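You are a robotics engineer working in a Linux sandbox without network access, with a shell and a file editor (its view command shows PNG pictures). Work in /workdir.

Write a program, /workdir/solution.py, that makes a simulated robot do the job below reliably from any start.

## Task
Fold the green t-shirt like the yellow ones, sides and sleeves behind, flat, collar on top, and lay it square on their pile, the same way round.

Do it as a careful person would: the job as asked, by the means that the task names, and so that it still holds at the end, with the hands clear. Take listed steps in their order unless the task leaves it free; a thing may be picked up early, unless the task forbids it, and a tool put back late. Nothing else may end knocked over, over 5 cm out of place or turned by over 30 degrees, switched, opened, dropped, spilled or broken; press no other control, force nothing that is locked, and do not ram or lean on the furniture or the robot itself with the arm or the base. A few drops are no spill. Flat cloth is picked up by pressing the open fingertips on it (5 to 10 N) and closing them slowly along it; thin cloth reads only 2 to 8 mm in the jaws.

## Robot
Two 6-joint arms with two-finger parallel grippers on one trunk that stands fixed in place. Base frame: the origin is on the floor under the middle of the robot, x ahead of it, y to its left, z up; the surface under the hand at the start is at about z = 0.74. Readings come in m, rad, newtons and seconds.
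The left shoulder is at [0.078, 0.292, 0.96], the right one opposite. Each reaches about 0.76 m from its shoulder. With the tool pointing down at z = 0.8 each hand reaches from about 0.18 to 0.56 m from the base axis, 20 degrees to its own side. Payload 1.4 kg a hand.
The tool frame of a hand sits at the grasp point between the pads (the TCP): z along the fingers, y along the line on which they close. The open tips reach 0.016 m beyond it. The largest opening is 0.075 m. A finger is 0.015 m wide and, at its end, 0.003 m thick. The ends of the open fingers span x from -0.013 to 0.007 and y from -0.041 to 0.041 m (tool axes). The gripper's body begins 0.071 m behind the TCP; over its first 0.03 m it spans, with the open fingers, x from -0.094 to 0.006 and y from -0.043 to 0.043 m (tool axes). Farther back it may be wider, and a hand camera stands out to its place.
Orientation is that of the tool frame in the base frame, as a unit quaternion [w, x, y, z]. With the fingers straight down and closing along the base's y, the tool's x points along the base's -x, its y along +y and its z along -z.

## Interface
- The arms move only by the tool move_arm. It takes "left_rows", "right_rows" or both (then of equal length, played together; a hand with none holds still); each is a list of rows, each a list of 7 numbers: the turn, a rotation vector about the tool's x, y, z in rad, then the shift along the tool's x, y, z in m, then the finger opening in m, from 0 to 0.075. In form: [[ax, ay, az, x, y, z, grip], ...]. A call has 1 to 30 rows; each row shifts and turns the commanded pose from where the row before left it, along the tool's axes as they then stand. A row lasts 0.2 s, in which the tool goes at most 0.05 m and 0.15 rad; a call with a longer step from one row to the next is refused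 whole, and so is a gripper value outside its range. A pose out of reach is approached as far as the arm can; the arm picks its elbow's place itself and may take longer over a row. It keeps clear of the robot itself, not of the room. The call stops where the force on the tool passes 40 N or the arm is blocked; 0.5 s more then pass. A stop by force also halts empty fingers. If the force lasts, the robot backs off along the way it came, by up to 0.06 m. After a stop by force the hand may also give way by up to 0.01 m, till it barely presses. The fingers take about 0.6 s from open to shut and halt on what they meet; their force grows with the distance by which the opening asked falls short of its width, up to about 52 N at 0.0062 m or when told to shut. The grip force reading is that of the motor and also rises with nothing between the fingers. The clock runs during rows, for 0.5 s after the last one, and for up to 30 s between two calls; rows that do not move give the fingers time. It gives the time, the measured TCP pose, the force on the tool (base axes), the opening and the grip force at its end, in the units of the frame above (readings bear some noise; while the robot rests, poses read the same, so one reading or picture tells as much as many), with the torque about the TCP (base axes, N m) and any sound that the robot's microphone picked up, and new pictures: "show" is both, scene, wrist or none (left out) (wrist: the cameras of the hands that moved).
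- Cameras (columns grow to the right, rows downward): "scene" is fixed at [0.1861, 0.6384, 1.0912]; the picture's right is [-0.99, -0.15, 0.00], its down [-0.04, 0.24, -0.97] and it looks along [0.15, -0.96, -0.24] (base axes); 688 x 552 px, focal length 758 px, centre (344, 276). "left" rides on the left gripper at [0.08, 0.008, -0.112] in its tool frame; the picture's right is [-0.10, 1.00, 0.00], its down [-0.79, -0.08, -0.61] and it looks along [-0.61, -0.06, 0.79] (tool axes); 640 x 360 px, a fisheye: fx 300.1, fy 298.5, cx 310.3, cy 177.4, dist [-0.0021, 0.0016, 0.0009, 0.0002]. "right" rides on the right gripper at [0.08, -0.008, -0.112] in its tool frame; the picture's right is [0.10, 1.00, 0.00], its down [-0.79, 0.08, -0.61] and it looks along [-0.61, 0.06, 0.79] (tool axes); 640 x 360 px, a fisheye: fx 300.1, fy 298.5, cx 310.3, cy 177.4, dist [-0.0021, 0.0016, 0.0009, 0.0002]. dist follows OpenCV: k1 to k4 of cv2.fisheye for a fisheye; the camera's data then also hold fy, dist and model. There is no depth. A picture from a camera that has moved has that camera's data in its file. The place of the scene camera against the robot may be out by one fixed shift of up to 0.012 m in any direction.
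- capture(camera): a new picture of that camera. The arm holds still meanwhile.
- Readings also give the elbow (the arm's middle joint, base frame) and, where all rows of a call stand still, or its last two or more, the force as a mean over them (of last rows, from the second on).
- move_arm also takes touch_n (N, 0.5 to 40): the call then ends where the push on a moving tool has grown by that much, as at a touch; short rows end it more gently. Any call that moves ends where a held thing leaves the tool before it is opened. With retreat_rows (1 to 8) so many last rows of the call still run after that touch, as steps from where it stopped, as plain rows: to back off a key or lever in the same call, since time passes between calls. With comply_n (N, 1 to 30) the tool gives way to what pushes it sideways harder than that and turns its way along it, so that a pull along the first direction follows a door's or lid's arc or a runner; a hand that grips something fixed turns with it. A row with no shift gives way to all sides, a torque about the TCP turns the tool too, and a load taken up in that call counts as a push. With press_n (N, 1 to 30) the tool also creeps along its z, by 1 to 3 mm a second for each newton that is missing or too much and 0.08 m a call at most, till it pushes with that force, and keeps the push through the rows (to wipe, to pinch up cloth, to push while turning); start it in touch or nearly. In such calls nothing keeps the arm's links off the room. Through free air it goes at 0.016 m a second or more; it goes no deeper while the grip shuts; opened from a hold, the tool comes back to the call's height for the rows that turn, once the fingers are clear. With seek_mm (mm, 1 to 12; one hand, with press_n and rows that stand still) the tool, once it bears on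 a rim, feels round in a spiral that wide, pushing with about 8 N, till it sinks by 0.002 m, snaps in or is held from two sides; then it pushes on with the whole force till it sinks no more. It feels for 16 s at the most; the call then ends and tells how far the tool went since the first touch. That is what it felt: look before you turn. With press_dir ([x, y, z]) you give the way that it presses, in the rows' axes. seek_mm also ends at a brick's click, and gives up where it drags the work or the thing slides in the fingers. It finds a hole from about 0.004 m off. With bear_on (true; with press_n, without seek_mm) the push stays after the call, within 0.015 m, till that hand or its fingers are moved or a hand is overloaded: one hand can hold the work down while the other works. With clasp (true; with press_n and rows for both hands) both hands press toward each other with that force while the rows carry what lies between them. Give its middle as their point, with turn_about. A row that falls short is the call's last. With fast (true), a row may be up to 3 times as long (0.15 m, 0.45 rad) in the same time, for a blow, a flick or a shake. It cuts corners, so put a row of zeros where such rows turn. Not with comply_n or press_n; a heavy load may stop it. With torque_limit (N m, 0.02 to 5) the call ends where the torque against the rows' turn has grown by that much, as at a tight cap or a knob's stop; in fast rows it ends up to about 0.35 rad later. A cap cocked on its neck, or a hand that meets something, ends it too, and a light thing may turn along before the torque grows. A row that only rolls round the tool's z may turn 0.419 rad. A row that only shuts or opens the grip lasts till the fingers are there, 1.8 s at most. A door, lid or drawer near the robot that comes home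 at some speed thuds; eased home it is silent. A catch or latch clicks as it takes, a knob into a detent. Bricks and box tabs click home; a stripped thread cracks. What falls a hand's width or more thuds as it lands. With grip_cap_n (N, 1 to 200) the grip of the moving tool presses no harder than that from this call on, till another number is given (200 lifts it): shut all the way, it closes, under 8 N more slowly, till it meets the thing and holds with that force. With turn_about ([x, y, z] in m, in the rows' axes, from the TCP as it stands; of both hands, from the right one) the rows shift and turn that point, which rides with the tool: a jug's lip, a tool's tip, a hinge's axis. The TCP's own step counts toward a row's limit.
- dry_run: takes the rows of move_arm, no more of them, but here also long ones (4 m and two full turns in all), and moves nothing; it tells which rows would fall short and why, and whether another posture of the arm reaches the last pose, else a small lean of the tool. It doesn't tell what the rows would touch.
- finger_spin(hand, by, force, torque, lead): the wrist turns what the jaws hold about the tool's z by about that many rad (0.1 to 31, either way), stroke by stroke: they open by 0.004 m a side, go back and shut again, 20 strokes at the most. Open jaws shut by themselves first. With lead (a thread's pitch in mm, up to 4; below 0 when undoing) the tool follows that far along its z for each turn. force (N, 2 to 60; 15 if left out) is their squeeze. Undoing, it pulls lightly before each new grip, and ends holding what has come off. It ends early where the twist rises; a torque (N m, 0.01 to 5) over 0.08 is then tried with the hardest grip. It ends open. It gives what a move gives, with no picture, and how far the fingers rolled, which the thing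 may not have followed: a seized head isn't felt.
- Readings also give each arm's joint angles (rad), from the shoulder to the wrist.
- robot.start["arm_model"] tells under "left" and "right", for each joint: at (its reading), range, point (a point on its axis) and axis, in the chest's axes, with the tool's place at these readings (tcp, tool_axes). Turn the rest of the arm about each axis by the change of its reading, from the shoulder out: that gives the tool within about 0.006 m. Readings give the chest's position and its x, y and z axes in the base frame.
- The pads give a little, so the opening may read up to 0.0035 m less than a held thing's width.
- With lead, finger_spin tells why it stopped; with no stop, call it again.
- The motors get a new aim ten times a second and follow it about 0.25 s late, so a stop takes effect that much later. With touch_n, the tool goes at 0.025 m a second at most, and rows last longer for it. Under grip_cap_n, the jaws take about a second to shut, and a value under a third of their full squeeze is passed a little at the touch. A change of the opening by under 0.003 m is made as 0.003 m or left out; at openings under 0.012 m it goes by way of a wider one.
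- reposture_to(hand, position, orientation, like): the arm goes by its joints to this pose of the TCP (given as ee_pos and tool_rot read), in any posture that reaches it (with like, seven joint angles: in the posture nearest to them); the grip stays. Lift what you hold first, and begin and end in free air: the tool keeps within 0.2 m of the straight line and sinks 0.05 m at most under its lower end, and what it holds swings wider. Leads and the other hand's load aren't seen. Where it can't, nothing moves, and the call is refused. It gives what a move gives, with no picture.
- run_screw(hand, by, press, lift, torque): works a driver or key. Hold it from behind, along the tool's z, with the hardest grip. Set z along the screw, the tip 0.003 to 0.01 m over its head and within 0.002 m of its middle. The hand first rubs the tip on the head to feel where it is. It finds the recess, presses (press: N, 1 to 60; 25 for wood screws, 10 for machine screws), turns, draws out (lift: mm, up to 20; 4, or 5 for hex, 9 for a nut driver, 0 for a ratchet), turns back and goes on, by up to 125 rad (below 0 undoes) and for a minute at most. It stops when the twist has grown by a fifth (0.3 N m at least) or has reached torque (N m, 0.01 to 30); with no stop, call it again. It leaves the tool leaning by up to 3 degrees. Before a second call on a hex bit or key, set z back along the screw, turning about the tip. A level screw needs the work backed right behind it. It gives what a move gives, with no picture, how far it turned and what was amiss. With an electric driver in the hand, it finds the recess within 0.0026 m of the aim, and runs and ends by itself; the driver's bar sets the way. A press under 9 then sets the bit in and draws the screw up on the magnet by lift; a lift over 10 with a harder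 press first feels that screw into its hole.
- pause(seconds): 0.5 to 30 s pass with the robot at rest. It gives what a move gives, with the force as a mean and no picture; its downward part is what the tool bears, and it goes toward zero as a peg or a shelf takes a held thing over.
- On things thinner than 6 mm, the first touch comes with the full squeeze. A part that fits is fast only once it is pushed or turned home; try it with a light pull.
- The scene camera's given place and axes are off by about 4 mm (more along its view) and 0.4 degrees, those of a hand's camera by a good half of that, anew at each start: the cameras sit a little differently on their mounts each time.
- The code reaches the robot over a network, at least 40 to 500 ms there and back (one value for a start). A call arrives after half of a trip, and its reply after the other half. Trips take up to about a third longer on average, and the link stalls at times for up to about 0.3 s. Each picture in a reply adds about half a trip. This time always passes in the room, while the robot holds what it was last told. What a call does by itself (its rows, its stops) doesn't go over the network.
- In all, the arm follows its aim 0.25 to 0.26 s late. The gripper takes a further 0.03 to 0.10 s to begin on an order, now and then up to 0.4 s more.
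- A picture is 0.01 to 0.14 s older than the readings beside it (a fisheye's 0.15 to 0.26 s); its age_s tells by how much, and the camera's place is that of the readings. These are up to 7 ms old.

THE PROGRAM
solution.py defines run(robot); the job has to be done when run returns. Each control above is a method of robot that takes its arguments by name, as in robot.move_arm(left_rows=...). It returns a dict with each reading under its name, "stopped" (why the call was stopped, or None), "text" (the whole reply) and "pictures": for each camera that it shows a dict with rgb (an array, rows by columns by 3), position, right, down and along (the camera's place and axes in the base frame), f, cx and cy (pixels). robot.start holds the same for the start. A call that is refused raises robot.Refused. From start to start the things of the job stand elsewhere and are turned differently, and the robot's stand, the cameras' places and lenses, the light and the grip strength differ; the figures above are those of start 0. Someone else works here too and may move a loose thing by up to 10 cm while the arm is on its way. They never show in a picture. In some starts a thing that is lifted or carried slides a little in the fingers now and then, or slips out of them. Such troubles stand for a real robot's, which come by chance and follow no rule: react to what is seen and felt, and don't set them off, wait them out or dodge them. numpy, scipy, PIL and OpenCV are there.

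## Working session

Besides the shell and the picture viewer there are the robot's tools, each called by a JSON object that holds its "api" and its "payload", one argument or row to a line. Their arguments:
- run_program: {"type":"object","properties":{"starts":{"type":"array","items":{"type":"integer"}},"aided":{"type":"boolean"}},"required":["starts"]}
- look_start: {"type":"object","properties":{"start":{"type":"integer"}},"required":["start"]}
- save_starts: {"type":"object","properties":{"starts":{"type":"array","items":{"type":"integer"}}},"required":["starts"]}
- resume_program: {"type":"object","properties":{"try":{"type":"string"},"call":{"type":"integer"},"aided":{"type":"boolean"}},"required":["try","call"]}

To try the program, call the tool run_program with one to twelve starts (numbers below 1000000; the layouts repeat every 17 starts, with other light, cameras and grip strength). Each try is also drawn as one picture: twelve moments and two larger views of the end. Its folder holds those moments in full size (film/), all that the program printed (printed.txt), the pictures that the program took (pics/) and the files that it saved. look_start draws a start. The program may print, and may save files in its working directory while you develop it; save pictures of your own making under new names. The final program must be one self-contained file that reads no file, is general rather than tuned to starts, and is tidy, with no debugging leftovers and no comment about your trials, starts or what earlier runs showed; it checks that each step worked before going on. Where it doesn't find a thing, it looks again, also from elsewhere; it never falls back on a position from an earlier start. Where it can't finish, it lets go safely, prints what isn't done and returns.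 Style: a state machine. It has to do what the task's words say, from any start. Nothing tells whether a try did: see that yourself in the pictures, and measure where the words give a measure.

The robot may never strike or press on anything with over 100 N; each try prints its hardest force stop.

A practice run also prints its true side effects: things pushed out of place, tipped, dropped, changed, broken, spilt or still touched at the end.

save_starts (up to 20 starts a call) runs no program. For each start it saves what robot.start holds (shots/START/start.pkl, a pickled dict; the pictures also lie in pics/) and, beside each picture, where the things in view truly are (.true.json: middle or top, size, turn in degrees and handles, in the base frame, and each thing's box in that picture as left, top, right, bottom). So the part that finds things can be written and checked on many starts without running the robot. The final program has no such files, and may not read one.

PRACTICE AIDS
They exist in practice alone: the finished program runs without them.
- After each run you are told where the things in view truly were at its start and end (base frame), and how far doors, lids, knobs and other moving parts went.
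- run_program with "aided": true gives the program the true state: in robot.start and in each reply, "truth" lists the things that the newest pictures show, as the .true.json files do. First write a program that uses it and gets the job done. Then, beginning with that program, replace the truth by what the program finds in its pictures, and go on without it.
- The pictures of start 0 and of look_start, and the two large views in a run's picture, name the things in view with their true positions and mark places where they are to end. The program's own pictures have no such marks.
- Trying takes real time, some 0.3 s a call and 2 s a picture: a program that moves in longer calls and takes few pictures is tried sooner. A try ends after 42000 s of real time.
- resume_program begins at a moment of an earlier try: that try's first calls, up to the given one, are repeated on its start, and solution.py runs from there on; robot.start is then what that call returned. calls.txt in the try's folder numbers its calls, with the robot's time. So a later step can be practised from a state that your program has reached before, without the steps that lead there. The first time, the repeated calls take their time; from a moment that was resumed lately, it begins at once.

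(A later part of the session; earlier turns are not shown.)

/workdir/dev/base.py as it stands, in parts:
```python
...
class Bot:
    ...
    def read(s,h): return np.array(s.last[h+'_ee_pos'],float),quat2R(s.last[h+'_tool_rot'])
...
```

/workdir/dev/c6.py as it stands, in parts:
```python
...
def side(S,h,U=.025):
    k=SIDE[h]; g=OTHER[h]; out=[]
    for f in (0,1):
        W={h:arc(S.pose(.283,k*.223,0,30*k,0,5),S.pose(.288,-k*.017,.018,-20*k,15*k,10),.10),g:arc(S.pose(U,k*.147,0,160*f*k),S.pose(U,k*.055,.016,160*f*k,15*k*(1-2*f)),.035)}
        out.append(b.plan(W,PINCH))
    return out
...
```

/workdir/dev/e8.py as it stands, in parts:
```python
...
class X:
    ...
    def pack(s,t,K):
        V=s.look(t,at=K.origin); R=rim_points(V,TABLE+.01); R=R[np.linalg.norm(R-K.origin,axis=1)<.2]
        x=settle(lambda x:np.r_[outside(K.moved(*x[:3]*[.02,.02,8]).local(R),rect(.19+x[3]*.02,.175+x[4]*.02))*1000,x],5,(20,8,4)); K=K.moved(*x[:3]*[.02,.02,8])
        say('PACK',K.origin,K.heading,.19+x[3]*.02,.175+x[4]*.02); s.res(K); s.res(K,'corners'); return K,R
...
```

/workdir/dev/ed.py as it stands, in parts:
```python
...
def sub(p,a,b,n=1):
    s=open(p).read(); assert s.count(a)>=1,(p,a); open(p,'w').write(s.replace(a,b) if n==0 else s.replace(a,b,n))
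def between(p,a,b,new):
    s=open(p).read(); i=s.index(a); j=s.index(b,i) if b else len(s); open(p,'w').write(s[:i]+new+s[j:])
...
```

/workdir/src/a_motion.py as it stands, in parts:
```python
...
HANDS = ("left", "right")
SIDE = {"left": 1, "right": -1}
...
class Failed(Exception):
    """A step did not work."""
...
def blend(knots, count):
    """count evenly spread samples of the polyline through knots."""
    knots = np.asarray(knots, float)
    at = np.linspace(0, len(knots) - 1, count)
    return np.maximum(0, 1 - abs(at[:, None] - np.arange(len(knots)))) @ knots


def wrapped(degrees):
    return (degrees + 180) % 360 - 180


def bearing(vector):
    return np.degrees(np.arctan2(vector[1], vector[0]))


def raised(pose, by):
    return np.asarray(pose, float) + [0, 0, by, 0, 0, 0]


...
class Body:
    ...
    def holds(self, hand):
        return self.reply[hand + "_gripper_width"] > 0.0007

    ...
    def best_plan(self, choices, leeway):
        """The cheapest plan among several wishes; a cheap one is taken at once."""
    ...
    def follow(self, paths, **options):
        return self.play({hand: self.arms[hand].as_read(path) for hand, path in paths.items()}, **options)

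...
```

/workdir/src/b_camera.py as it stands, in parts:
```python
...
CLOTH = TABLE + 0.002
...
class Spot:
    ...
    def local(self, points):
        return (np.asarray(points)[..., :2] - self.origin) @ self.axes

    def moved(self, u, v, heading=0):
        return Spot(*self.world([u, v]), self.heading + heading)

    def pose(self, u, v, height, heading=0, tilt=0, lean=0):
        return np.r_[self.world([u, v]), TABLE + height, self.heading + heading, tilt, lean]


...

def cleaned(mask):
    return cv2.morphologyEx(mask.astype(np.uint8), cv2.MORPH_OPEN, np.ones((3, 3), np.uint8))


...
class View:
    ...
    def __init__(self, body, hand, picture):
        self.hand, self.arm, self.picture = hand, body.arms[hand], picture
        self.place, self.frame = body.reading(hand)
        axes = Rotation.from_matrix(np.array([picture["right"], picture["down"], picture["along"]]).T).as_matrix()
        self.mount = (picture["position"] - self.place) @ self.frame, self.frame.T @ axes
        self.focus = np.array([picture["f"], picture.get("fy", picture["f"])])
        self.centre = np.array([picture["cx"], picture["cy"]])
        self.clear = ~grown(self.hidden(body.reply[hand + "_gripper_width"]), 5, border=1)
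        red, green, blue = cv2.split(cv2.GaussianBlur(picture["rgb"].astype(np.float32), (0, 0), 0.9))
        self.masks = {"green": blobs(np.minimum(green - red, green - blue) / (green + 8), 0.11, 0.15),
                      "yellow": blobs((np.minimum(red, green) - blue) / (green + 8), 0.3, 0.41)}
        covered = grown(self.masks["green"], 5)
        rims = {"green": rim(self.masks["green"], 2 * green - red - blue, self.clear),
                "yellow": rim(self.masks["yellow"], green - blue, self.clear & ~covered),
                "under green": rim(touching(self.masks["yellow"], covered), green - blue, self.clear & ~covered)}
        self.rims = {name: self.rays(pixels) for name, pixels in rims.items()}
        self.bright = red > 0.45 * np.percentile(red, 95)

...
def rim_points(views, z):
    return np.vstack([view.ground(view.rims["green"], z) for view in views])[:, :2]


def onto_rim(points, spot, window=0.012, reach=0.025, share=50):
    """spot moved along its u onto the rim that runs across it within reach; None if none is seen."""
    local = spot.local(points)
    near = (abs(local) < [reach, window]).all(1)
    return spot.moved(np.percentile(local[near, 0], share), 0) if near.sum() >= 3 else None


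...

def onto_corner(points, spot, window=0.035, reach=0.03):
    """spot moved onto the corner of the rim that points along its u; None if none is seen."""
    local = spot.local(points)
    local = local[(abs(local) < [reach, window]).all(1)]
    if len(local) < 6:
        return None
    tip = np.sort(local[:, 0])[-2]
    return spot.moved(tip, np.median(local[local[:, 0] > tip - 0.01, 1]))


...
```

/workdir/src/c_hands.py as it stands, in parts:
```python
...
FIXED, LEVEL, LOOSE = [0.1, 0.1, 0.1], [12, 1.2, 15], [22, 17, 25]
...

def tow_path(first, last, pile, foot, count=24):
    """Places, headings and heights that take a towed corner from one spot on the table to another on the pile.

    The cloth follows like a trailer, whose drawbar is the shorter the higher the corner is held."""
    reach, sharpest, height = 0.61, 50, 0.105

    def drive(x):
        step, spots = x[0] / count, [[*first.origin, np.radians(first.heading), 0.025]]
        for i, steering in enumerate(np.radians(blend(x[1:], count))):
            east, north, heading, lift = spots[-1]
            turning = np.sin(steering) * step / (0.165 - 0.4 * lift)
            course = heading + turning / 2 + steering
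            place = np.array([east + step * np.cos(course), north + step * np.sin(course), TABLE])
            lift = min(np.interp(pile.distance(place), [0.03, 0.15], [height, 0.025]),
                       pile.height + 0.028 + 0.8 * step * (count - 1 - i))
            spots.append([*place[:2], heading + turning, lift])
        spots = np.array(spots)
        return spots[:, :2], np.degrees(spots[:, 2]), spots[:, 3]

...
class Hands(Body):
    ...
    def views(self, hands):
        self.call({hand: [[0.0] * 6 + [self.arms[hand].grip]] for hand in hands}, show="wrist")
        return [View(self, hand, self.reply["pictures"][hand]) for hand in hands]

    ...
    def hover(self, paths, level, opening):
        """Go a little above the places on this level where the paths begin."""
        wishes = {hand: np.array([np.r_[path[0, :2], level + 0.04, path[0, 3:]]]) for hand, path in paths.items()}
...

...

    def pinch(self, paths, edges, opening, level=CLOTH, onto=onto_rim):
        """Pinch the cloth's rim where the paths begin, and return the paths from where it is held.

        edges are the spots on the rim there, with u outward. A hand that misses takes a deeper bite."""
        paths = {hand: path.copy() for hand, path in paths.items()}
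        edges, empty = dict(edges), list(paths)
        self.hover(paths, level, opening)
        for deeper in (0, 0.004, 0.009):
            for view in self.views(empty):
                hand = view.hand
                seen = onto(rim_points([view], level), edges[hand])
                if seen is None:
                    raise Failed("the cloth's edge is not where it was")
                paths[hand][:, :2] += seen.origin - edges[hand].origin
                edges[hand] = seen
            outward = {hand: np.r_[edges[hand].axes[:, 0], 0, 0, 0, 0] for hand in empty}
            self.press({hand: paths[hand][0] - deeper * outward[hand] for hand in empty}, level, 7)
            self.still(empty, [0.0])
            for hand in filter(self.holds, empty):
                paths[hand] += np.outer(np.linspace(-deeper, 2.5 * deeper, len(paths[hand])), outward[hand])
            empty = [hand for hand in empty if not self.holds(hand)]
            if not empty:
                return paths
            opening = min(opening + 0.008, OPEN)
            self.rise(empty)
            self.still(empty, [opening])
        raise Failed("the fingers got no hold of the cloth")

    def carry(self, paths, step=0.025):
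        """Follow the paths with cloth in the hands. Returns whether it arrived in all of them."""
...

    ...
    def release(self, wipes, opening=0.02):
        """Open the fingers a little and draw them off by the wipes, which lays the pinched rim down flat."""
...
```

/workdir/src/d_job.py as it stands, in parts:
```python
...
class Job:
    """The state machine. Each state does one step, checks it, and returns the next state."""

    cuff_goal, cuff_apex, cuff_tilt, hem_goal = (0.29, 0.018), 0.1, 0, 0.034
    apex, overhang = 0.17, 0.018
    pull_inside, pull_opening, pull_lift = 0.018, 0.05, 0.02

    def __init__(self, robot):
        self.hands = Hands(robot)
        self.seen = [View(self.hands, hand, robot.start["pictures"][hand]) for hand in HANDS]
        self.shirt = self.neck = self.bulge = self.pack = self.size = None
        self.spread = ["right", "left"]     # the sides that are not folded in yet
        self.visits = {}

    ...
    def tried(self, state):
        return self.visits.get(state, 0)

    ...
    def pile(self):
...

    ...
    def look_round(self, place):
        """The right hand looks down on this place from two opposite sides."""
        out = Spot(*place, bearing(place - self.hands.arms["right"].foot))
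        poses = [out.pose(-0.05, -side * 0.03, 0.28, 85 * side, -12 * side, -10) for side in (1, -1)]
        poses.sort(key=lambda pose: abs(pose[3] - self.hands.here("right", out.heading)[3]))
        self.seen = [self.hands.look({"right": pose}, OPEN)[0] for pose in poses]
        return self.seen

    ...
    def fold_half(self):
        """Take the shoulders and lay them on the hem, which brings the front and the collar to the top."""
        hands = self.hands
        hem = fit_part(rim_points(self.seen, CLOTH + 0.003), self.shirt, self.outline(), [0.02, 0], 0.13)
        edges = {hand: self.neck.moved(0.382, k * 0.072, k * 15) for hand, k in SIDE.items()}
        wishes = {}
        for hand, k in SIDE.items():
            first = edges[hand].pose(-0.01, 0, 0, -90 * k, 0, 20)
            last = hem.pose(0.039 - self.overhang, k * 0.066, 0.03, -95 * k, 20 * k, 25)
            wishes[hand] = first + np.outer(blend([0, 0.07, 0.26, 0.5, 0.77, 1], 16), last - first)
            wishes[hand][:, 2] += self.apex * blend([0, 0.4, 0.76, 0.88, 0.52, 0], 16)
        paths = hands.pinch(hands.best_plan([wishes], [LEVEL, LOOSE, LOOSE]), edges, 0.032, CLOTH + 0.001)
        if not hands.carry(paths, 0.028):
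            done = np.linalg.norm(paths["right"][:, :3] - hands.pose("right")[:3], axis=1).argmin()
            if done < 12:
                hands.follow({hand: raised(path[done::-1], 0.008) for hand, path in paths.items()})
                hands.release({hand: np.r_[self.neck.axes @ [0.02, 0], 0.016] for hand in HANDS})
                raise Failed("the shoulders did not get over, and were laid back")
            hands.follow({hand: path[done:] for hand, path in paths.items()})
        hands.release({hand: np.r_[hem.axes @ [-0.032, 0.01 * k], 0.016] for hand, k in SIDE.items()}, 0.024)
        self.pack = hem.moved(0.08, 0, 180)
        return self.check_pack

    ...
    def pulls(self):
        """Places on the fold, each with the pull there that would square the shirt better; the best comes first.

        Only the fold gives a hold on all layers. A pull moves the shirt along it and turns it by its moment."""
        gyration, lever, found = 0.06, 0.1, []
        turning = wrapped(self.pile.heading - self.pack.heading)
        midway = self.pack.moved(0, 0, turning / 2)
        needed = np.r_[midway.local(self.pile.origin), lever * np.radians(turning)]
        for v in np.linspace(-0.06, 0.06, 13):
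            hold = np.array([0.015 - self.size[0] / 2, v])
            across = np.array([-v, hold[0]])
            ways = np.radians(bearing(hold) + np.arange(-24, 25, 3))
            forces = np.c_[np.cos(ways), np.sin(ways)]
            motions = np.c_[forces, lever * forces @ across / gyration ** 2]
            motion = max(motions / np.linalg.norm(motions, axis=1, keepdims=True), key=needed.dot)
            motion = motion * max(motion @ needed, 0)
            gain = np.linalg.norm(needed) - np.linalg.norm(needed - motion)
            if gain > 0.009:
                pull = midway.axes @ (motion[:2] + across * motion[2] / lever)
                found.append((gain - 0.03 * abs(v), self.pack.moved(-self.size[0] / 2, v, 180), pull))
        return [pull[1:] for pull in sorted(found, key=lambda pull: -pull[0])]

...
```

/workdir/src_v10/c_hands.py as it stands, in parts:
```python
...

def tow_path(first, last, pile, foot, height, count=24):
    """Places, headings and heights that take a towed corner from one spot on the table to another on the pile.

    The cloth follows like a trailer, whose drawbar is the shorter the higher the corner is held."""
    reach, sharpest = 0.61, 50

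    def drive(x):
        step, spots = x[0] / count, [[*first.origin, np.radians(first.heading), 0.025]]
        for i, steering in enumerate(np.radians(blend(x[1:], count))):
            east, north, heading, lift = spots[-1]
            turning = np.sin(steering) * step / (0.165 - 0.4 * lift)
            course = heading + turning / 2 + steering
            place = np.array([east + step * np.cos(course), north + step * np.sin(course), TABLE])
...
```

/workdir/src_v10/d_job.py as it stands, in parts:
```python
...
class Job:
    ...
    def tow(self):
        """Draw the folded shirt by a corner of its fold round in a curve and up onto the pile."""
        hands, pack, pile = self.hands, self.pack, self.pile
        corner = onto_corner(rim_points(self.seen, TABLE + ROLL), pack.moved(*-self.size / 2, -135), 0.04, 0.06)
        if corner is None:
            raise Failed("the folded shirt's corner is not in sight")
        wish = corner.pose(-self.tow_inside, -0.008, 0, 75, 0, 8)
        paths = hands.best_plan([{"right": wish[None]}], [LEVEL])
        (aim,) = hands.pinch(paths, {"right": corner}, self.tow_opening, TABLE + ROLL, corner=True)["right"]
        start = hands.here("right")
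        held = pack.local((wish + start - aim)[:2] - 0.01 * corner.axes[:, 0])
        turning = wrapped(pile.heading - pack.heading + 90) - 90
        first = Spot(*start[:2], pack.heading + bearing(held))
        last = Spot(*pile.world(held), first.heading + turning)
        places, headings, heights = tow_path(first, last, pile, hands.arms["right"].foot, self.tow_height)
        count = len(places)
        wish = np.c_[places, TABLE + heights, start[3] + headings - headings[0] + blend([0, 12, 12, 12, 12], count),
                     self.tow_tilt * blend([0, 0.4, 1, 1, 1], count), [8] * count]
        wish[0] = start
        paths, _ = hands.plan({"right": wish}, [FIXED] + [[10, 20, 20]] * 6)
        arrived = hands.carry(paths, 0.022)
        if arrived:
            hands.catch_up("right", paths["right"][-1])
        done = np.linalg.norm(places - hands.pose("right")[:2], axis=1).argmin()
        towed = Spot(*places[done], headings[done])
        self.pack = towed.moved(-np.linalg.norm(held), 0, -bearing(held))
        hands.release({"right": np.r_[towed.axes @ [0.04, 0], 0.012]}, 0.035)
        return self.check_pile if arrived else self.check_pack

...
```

View /workdir/dev/v.png

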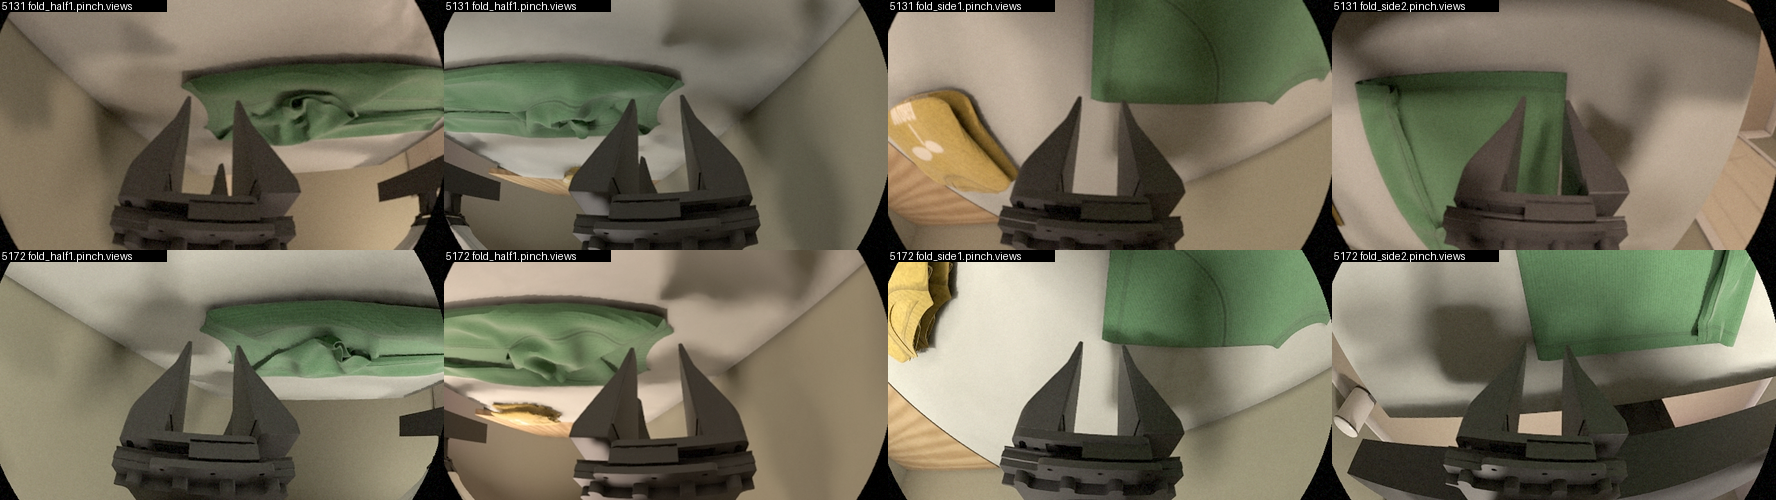

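```bash
cd /workdir && cp -r src src_v11 && cat dev/ed.py && python - <<'E'
exec(open('dev/ed.py').read())
sub(A,'''        return self.reply[hand + "_gripper_width"] > 0.0007''','''        return self.reply[hand + "_gripper_width"] > 0.0007 and self.reply[hand + "_grasp_force"] > 3.5''')
sub(B,'''        red, green, blue = cv2.split(cv2.GaussianBlur(picture["rgb"].astype(np.float32), (0, 0), 0.9))
''','''        red, green, blue = cv2.split(balanced(picture["rgb"], self.clear))
''')
sub(B,'''def cleaned(mask):''','''def balanced(rgb, clear):
    """The smoothed picture with the camera's colour cast taken out, as judged by the light grey table."""
    rgb = cv2.GaussianBlur(rgb.astype(np.float32), (0, 0), 0.9)
    colours = rgb[clear]
    table = np.median(colours[colours[:, 2] >= np.percentile(colours[:, 2], 75)], axis=0) + 1
    return rgb * np.clip(table[1] / table * [1.05, 1, 0.91], 0.87, 1.13).astype(np.float32)


def cleaned(mask):''')
sub(B,'''def onto_corner(''','''def onto_shoulder(points, spot, side):
    """The same for a shoulder, and so far inward that the finger behind the rim stands within the folded side."""
    finger = spot.moved(-0.03, 0, 75 * side)
    edge = onto_rim(points, finger, 0.008, 0.04, 75)
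    room = finger.local(edge.origin)[0] if edge else np.inf
    return onto_rim(points, spot.moved(0, side * min(room - 0.018, 0)), share=65)


def onto_corner(''')
sub(C,'''def tow_path(first, last, pile, foot, count=24):''','''def tow_path(first, last, pile, foot, height, count=24):''')
sub(C,'''    reach, sharpest, height = 0.61, 50, 0.105''','''    reach, sharpest = 0.61, 50''')
sub(C,'''pile.height + 0.028 + 0.8 * step * (count - 1 - i))''','''pile.height + 0.028 + 1.3 * step * (count - 1 - i))''')
sub(C,'''level=CLOTH, onto=onto_rim):''','''level=CLOTH, onto=onto_rim, tries=3):''')
sub(C,'''        for deeper in (0, 0.004, 0.009):''','''        for deeper in 0.004 * np.arange(tries):''')
between(D,'''        edges = {hand: self.neck.moved(0.382, k * 0.072''','''        hands.release({hand: np.r_[hem.axes''','''        edges = {hand: self.neck.moved(0.382, k * 0.07, k * 15) for hand, k in SIDE.items()}
        opening = 0.028 + 0.005 * self.tried(self.fold_half)

        def plan():
            wishes, span = {}, np.linalg.norm(edges["left"].origin - edges["right"].origin)
            for hand, k in SIDE.items():
                first = edges[hand].pose(0.003 - opening / 2, 0, 0, -90 * k, 0, 20)
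                last = hem.pose(0.039 - self.overhang, k * (span / 2 - 0.004), 0.03, -95 * k, 20 * k, 25)
                wishes[hand] = first + np.outer(blend([0, 0.07, 0.26, 0.5, 0.77, 1], 16), last - first)
                wishes[hand][:, 2] += blend([0, 0.068, 0.129, 0.15, 0.088, 0], 16)
            return hands.best_plan([wishes], [LEVEL, LOOSE, LOOSE])

        hands.hover(plan(), CLOTH, opening)
        for view in hands.views(HANDS):
            edges[view.hand] = onto_shoulder(rim_points([view], CLOTH), edges[view.hand], SIDE[view.hand])
        if None in edges.values():
            raise Failed("a shoulder is not where it was")
        paths = hands.pinch(plan(), edges, opening, tries=1)
        if not hands.carry(paths, 0.028):
            done = np.linalg.norm(paths["right"][:, :3] - hands.pose("right")[:3], axis=1).argmin()
            if done < 12 or not hands.reply["stopped"] and not all(map(hands.holds, HANDS)):
                hands.follow({hand: raised(path[done::-1], 0.008) for hand, path in paths.items()})
                hands.release({hand: np.r_[self.neck.axes @ [0.02, 0], 0.016] for hand in HANDS})
                raise Failed("the shoulders did not get over, and were laid back")
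            hands.follow({hand: path[done:] for hand, path in paths.items()})
''')
sub(D,'''    cuff_goal, cuff_apex, cuff_tilt, hem_goal = (0.29, 0.018), 0.1, 0, 0.034
    apex, overhang = 0.17, 0.018
    pull_inside, pull_opening, pull_lift = 0.018, 0.05, 0.02''','''    cuff_goal, cuff_apex, cuff_tilt, hem_goal = (0.285, 0.024), 0.11, 12, 0.034
    overhang, tow_height = 0.022, 0.135
    pull_inside, pull_opening, pull_lift = 0.014, 0.042, 0.015''')
sub(D,'''hands.arms["right"].foot)
        count''','''hands.arms["right"].foot, self.tow_height)
        count''')
between(D,'''        gyration, lever, found = 0.06''','''        return [pull[1:] for pull in sorted''','''        drag_centre, gyration, weights, found = 0.015, 0.06, np.array([0.6, 1, 0.1]), []
        turning = wrapped(self.pile.heading - self.pack.heading)
        fold = self.pack.moved(-self.size[0] / 2, 0)
        midway = fold.moved(max(self.size[0] / 2 - 0.006, 0.09), 0, turning / 2)
        needed = weights * np.r_[midway.local(self.pile.origin), np.radians(turning)]
        for v in np.linspace(-0.06, 0.06, 13):
            hold = np.array([-0.077, v - drag_centre])
            across = np.array([-hold[1], hold[0]])
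            ways = np.radians(bearing(hold) + np.arange(-24, 25, 3))
            forces = np.c_[np.cos(ways), np.sin(ways)]
            motions = weights * np.c_[forces, forces @ across / gyration ** 2]
            motion = max(motions / np.linalg.norm(motions, axis=1, keepdims=True), key=needed.dot)
            motion = motion * max(motion @ needed, 0)
            gain = np.linalg.norm(needed) - max(np.linalg.norm(needed - motion), 0.003)
            if gain > 0.007:
                *shift, angle = motion / weights
                found.append((gain - 0.02 * abs(v), fold.moved(0, v, 180), midway.axes @ (shift + angle * across)))
''')
E
sed -n '/def fold_half/,/def check_pack/p' src/d_job.py | tail -8; cat dev/c17.py | head -20
```

```text
import os; os.chdir('/workdir')
def sub(p,a,b,n=1):
    s=open(p).read(); assert s.count(a)>=1,(p,a); open(p,'w').write(s.replace(a,b) if n==0 else s.replace(a,b,n))
def between(p,a,b,new):
    s=open(p).read(); i=s.index(a); j=s.index(b,i) if b else len(s); open(p,'w').write(s[:i]+new+s[j:])
A,B,C,D=['src/'+n for n in('a_motion.py','b_camera.py','c_hands.py','d_job.py')]
                hands.release({hand: np.r_[self.neck.axes @ [0.02, 0], 0.016] for hand in HANDS})
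                raise Failed("the shoulders did not get over, and were laid back")
            hands.follow({hand: path[done:] for hand, path in paths.items()})
        hands.release({hand: np.r_[hem.axes @ [-0.032, 0.01 * k], 0.016] for hand, k in SIDE.items()}, 0.024)
        self.pack = hem.moved(0.08, 0, 180)
        return self.check_pack

    def check_pack(self):
from lib import *
# usage: c17.py RUN : program's shirt estimate vs truth when the first side fold starts, and planned vs reached
mm=lambda a:str((np.asarray(a)*1000).round().astype(int).tolist()).replace(' ','').ljust(13)
for r in runs(*sys.argv[1:3]):
    L,b=load(r)
    for h in HANDS: b.arms[h].error=L[-1]['error'][h]
    d=[d for d in L if d['tag']=='fold_side1.pinch.views'][0]; T=shirt_truth(truth(d,'green')[0]); S=Spot(*d['job']['shirt']); b.reply=d
    d0=[d for d in L if 'shirt' in d.get('job',{})][0]; T0=shirt_truth(truth(L[0],'green')[0]); S0=Spot(*d0['job']['shirt'])
    s=f"{no(r)} survey err hem {mm(T0.local(S0.origin))} neck {mm(T0.local(S0.world([.385,0]))-[.385,0])} | locate hem {mm(T.local(S.origin))} neck {mm(T.local(S.world([.385,0]))-[.385,0])} hover L {mm(T.local(b.pose('left')))} R {mm(T.local(b.pose('right')))}"
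    for d in [d for d in L if d['tag']=='fold_side1.pinch.press'][:2]: b.reply=d; s+=f" L {mm(T.local(b.pose('left')))}"
    print(s,np.degrees(L[-1]['error']['left'][:3]).round(1),np.degrees(L[-1]['error']['right'][:3]).round(1))
```

```bash
cd /workdir; ls; wc -l src/*.py; cat build.sh; ls dev
```

```text
build.sh
dev
mkres.py
pics
runs
shots
solution.py
src
src_v10
src_v11
src_v9
start0
  336 src/a_motion.py
  339 src/b_camera.py
  182 src/c_hands.py
  349 src/d_job.py
 1206 total
#!/bin/bash
cd /workdir; if [ -z "$1" ]; then cat src/[a-d]_*.py > solution.py; else cat src/[a-d]_*.py dev/harness.py dev/$1.py > solution.py; fi
base.py
c1.py
c10.py
c11.py
c12.py
c13.py
c14.py
c15.py
c16.py
c17.py
c18.py
c19.py
c2.py
c20.py
c21.py
c22.py
c23.py
c24.py
c25.py
c26.py
c27.py
c3.py
c4.py
c5.py
c6.py
c7.py
c8.py
c9.py
e1.py
e10.py
e11.py
e12.py
e2.py
e3.py
e4.py
e5.py
e6.py
e7.py
e8.py
e9.py
ed.py
fake.py
fake_hooks.py
harness.py
k1.py
k2.py
k3.py
k4.py
k5.py
lib.py
m0.png
m1.png
m2.png
mont.py
p1.py
p2.py
p3.py
p4.py
pl.py
pl2.py
prim.py
probes.pkl
probes2.pkl
r1.py
r2.py
ref_err.txt
res.py
t1.py
t2.py
t3.py
t4.py
t5.py
t6.py
t7.py
t8.py
tags.py
top.py
tow_016.pkl
tr.py
v.png
v1.png
v2.png
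```

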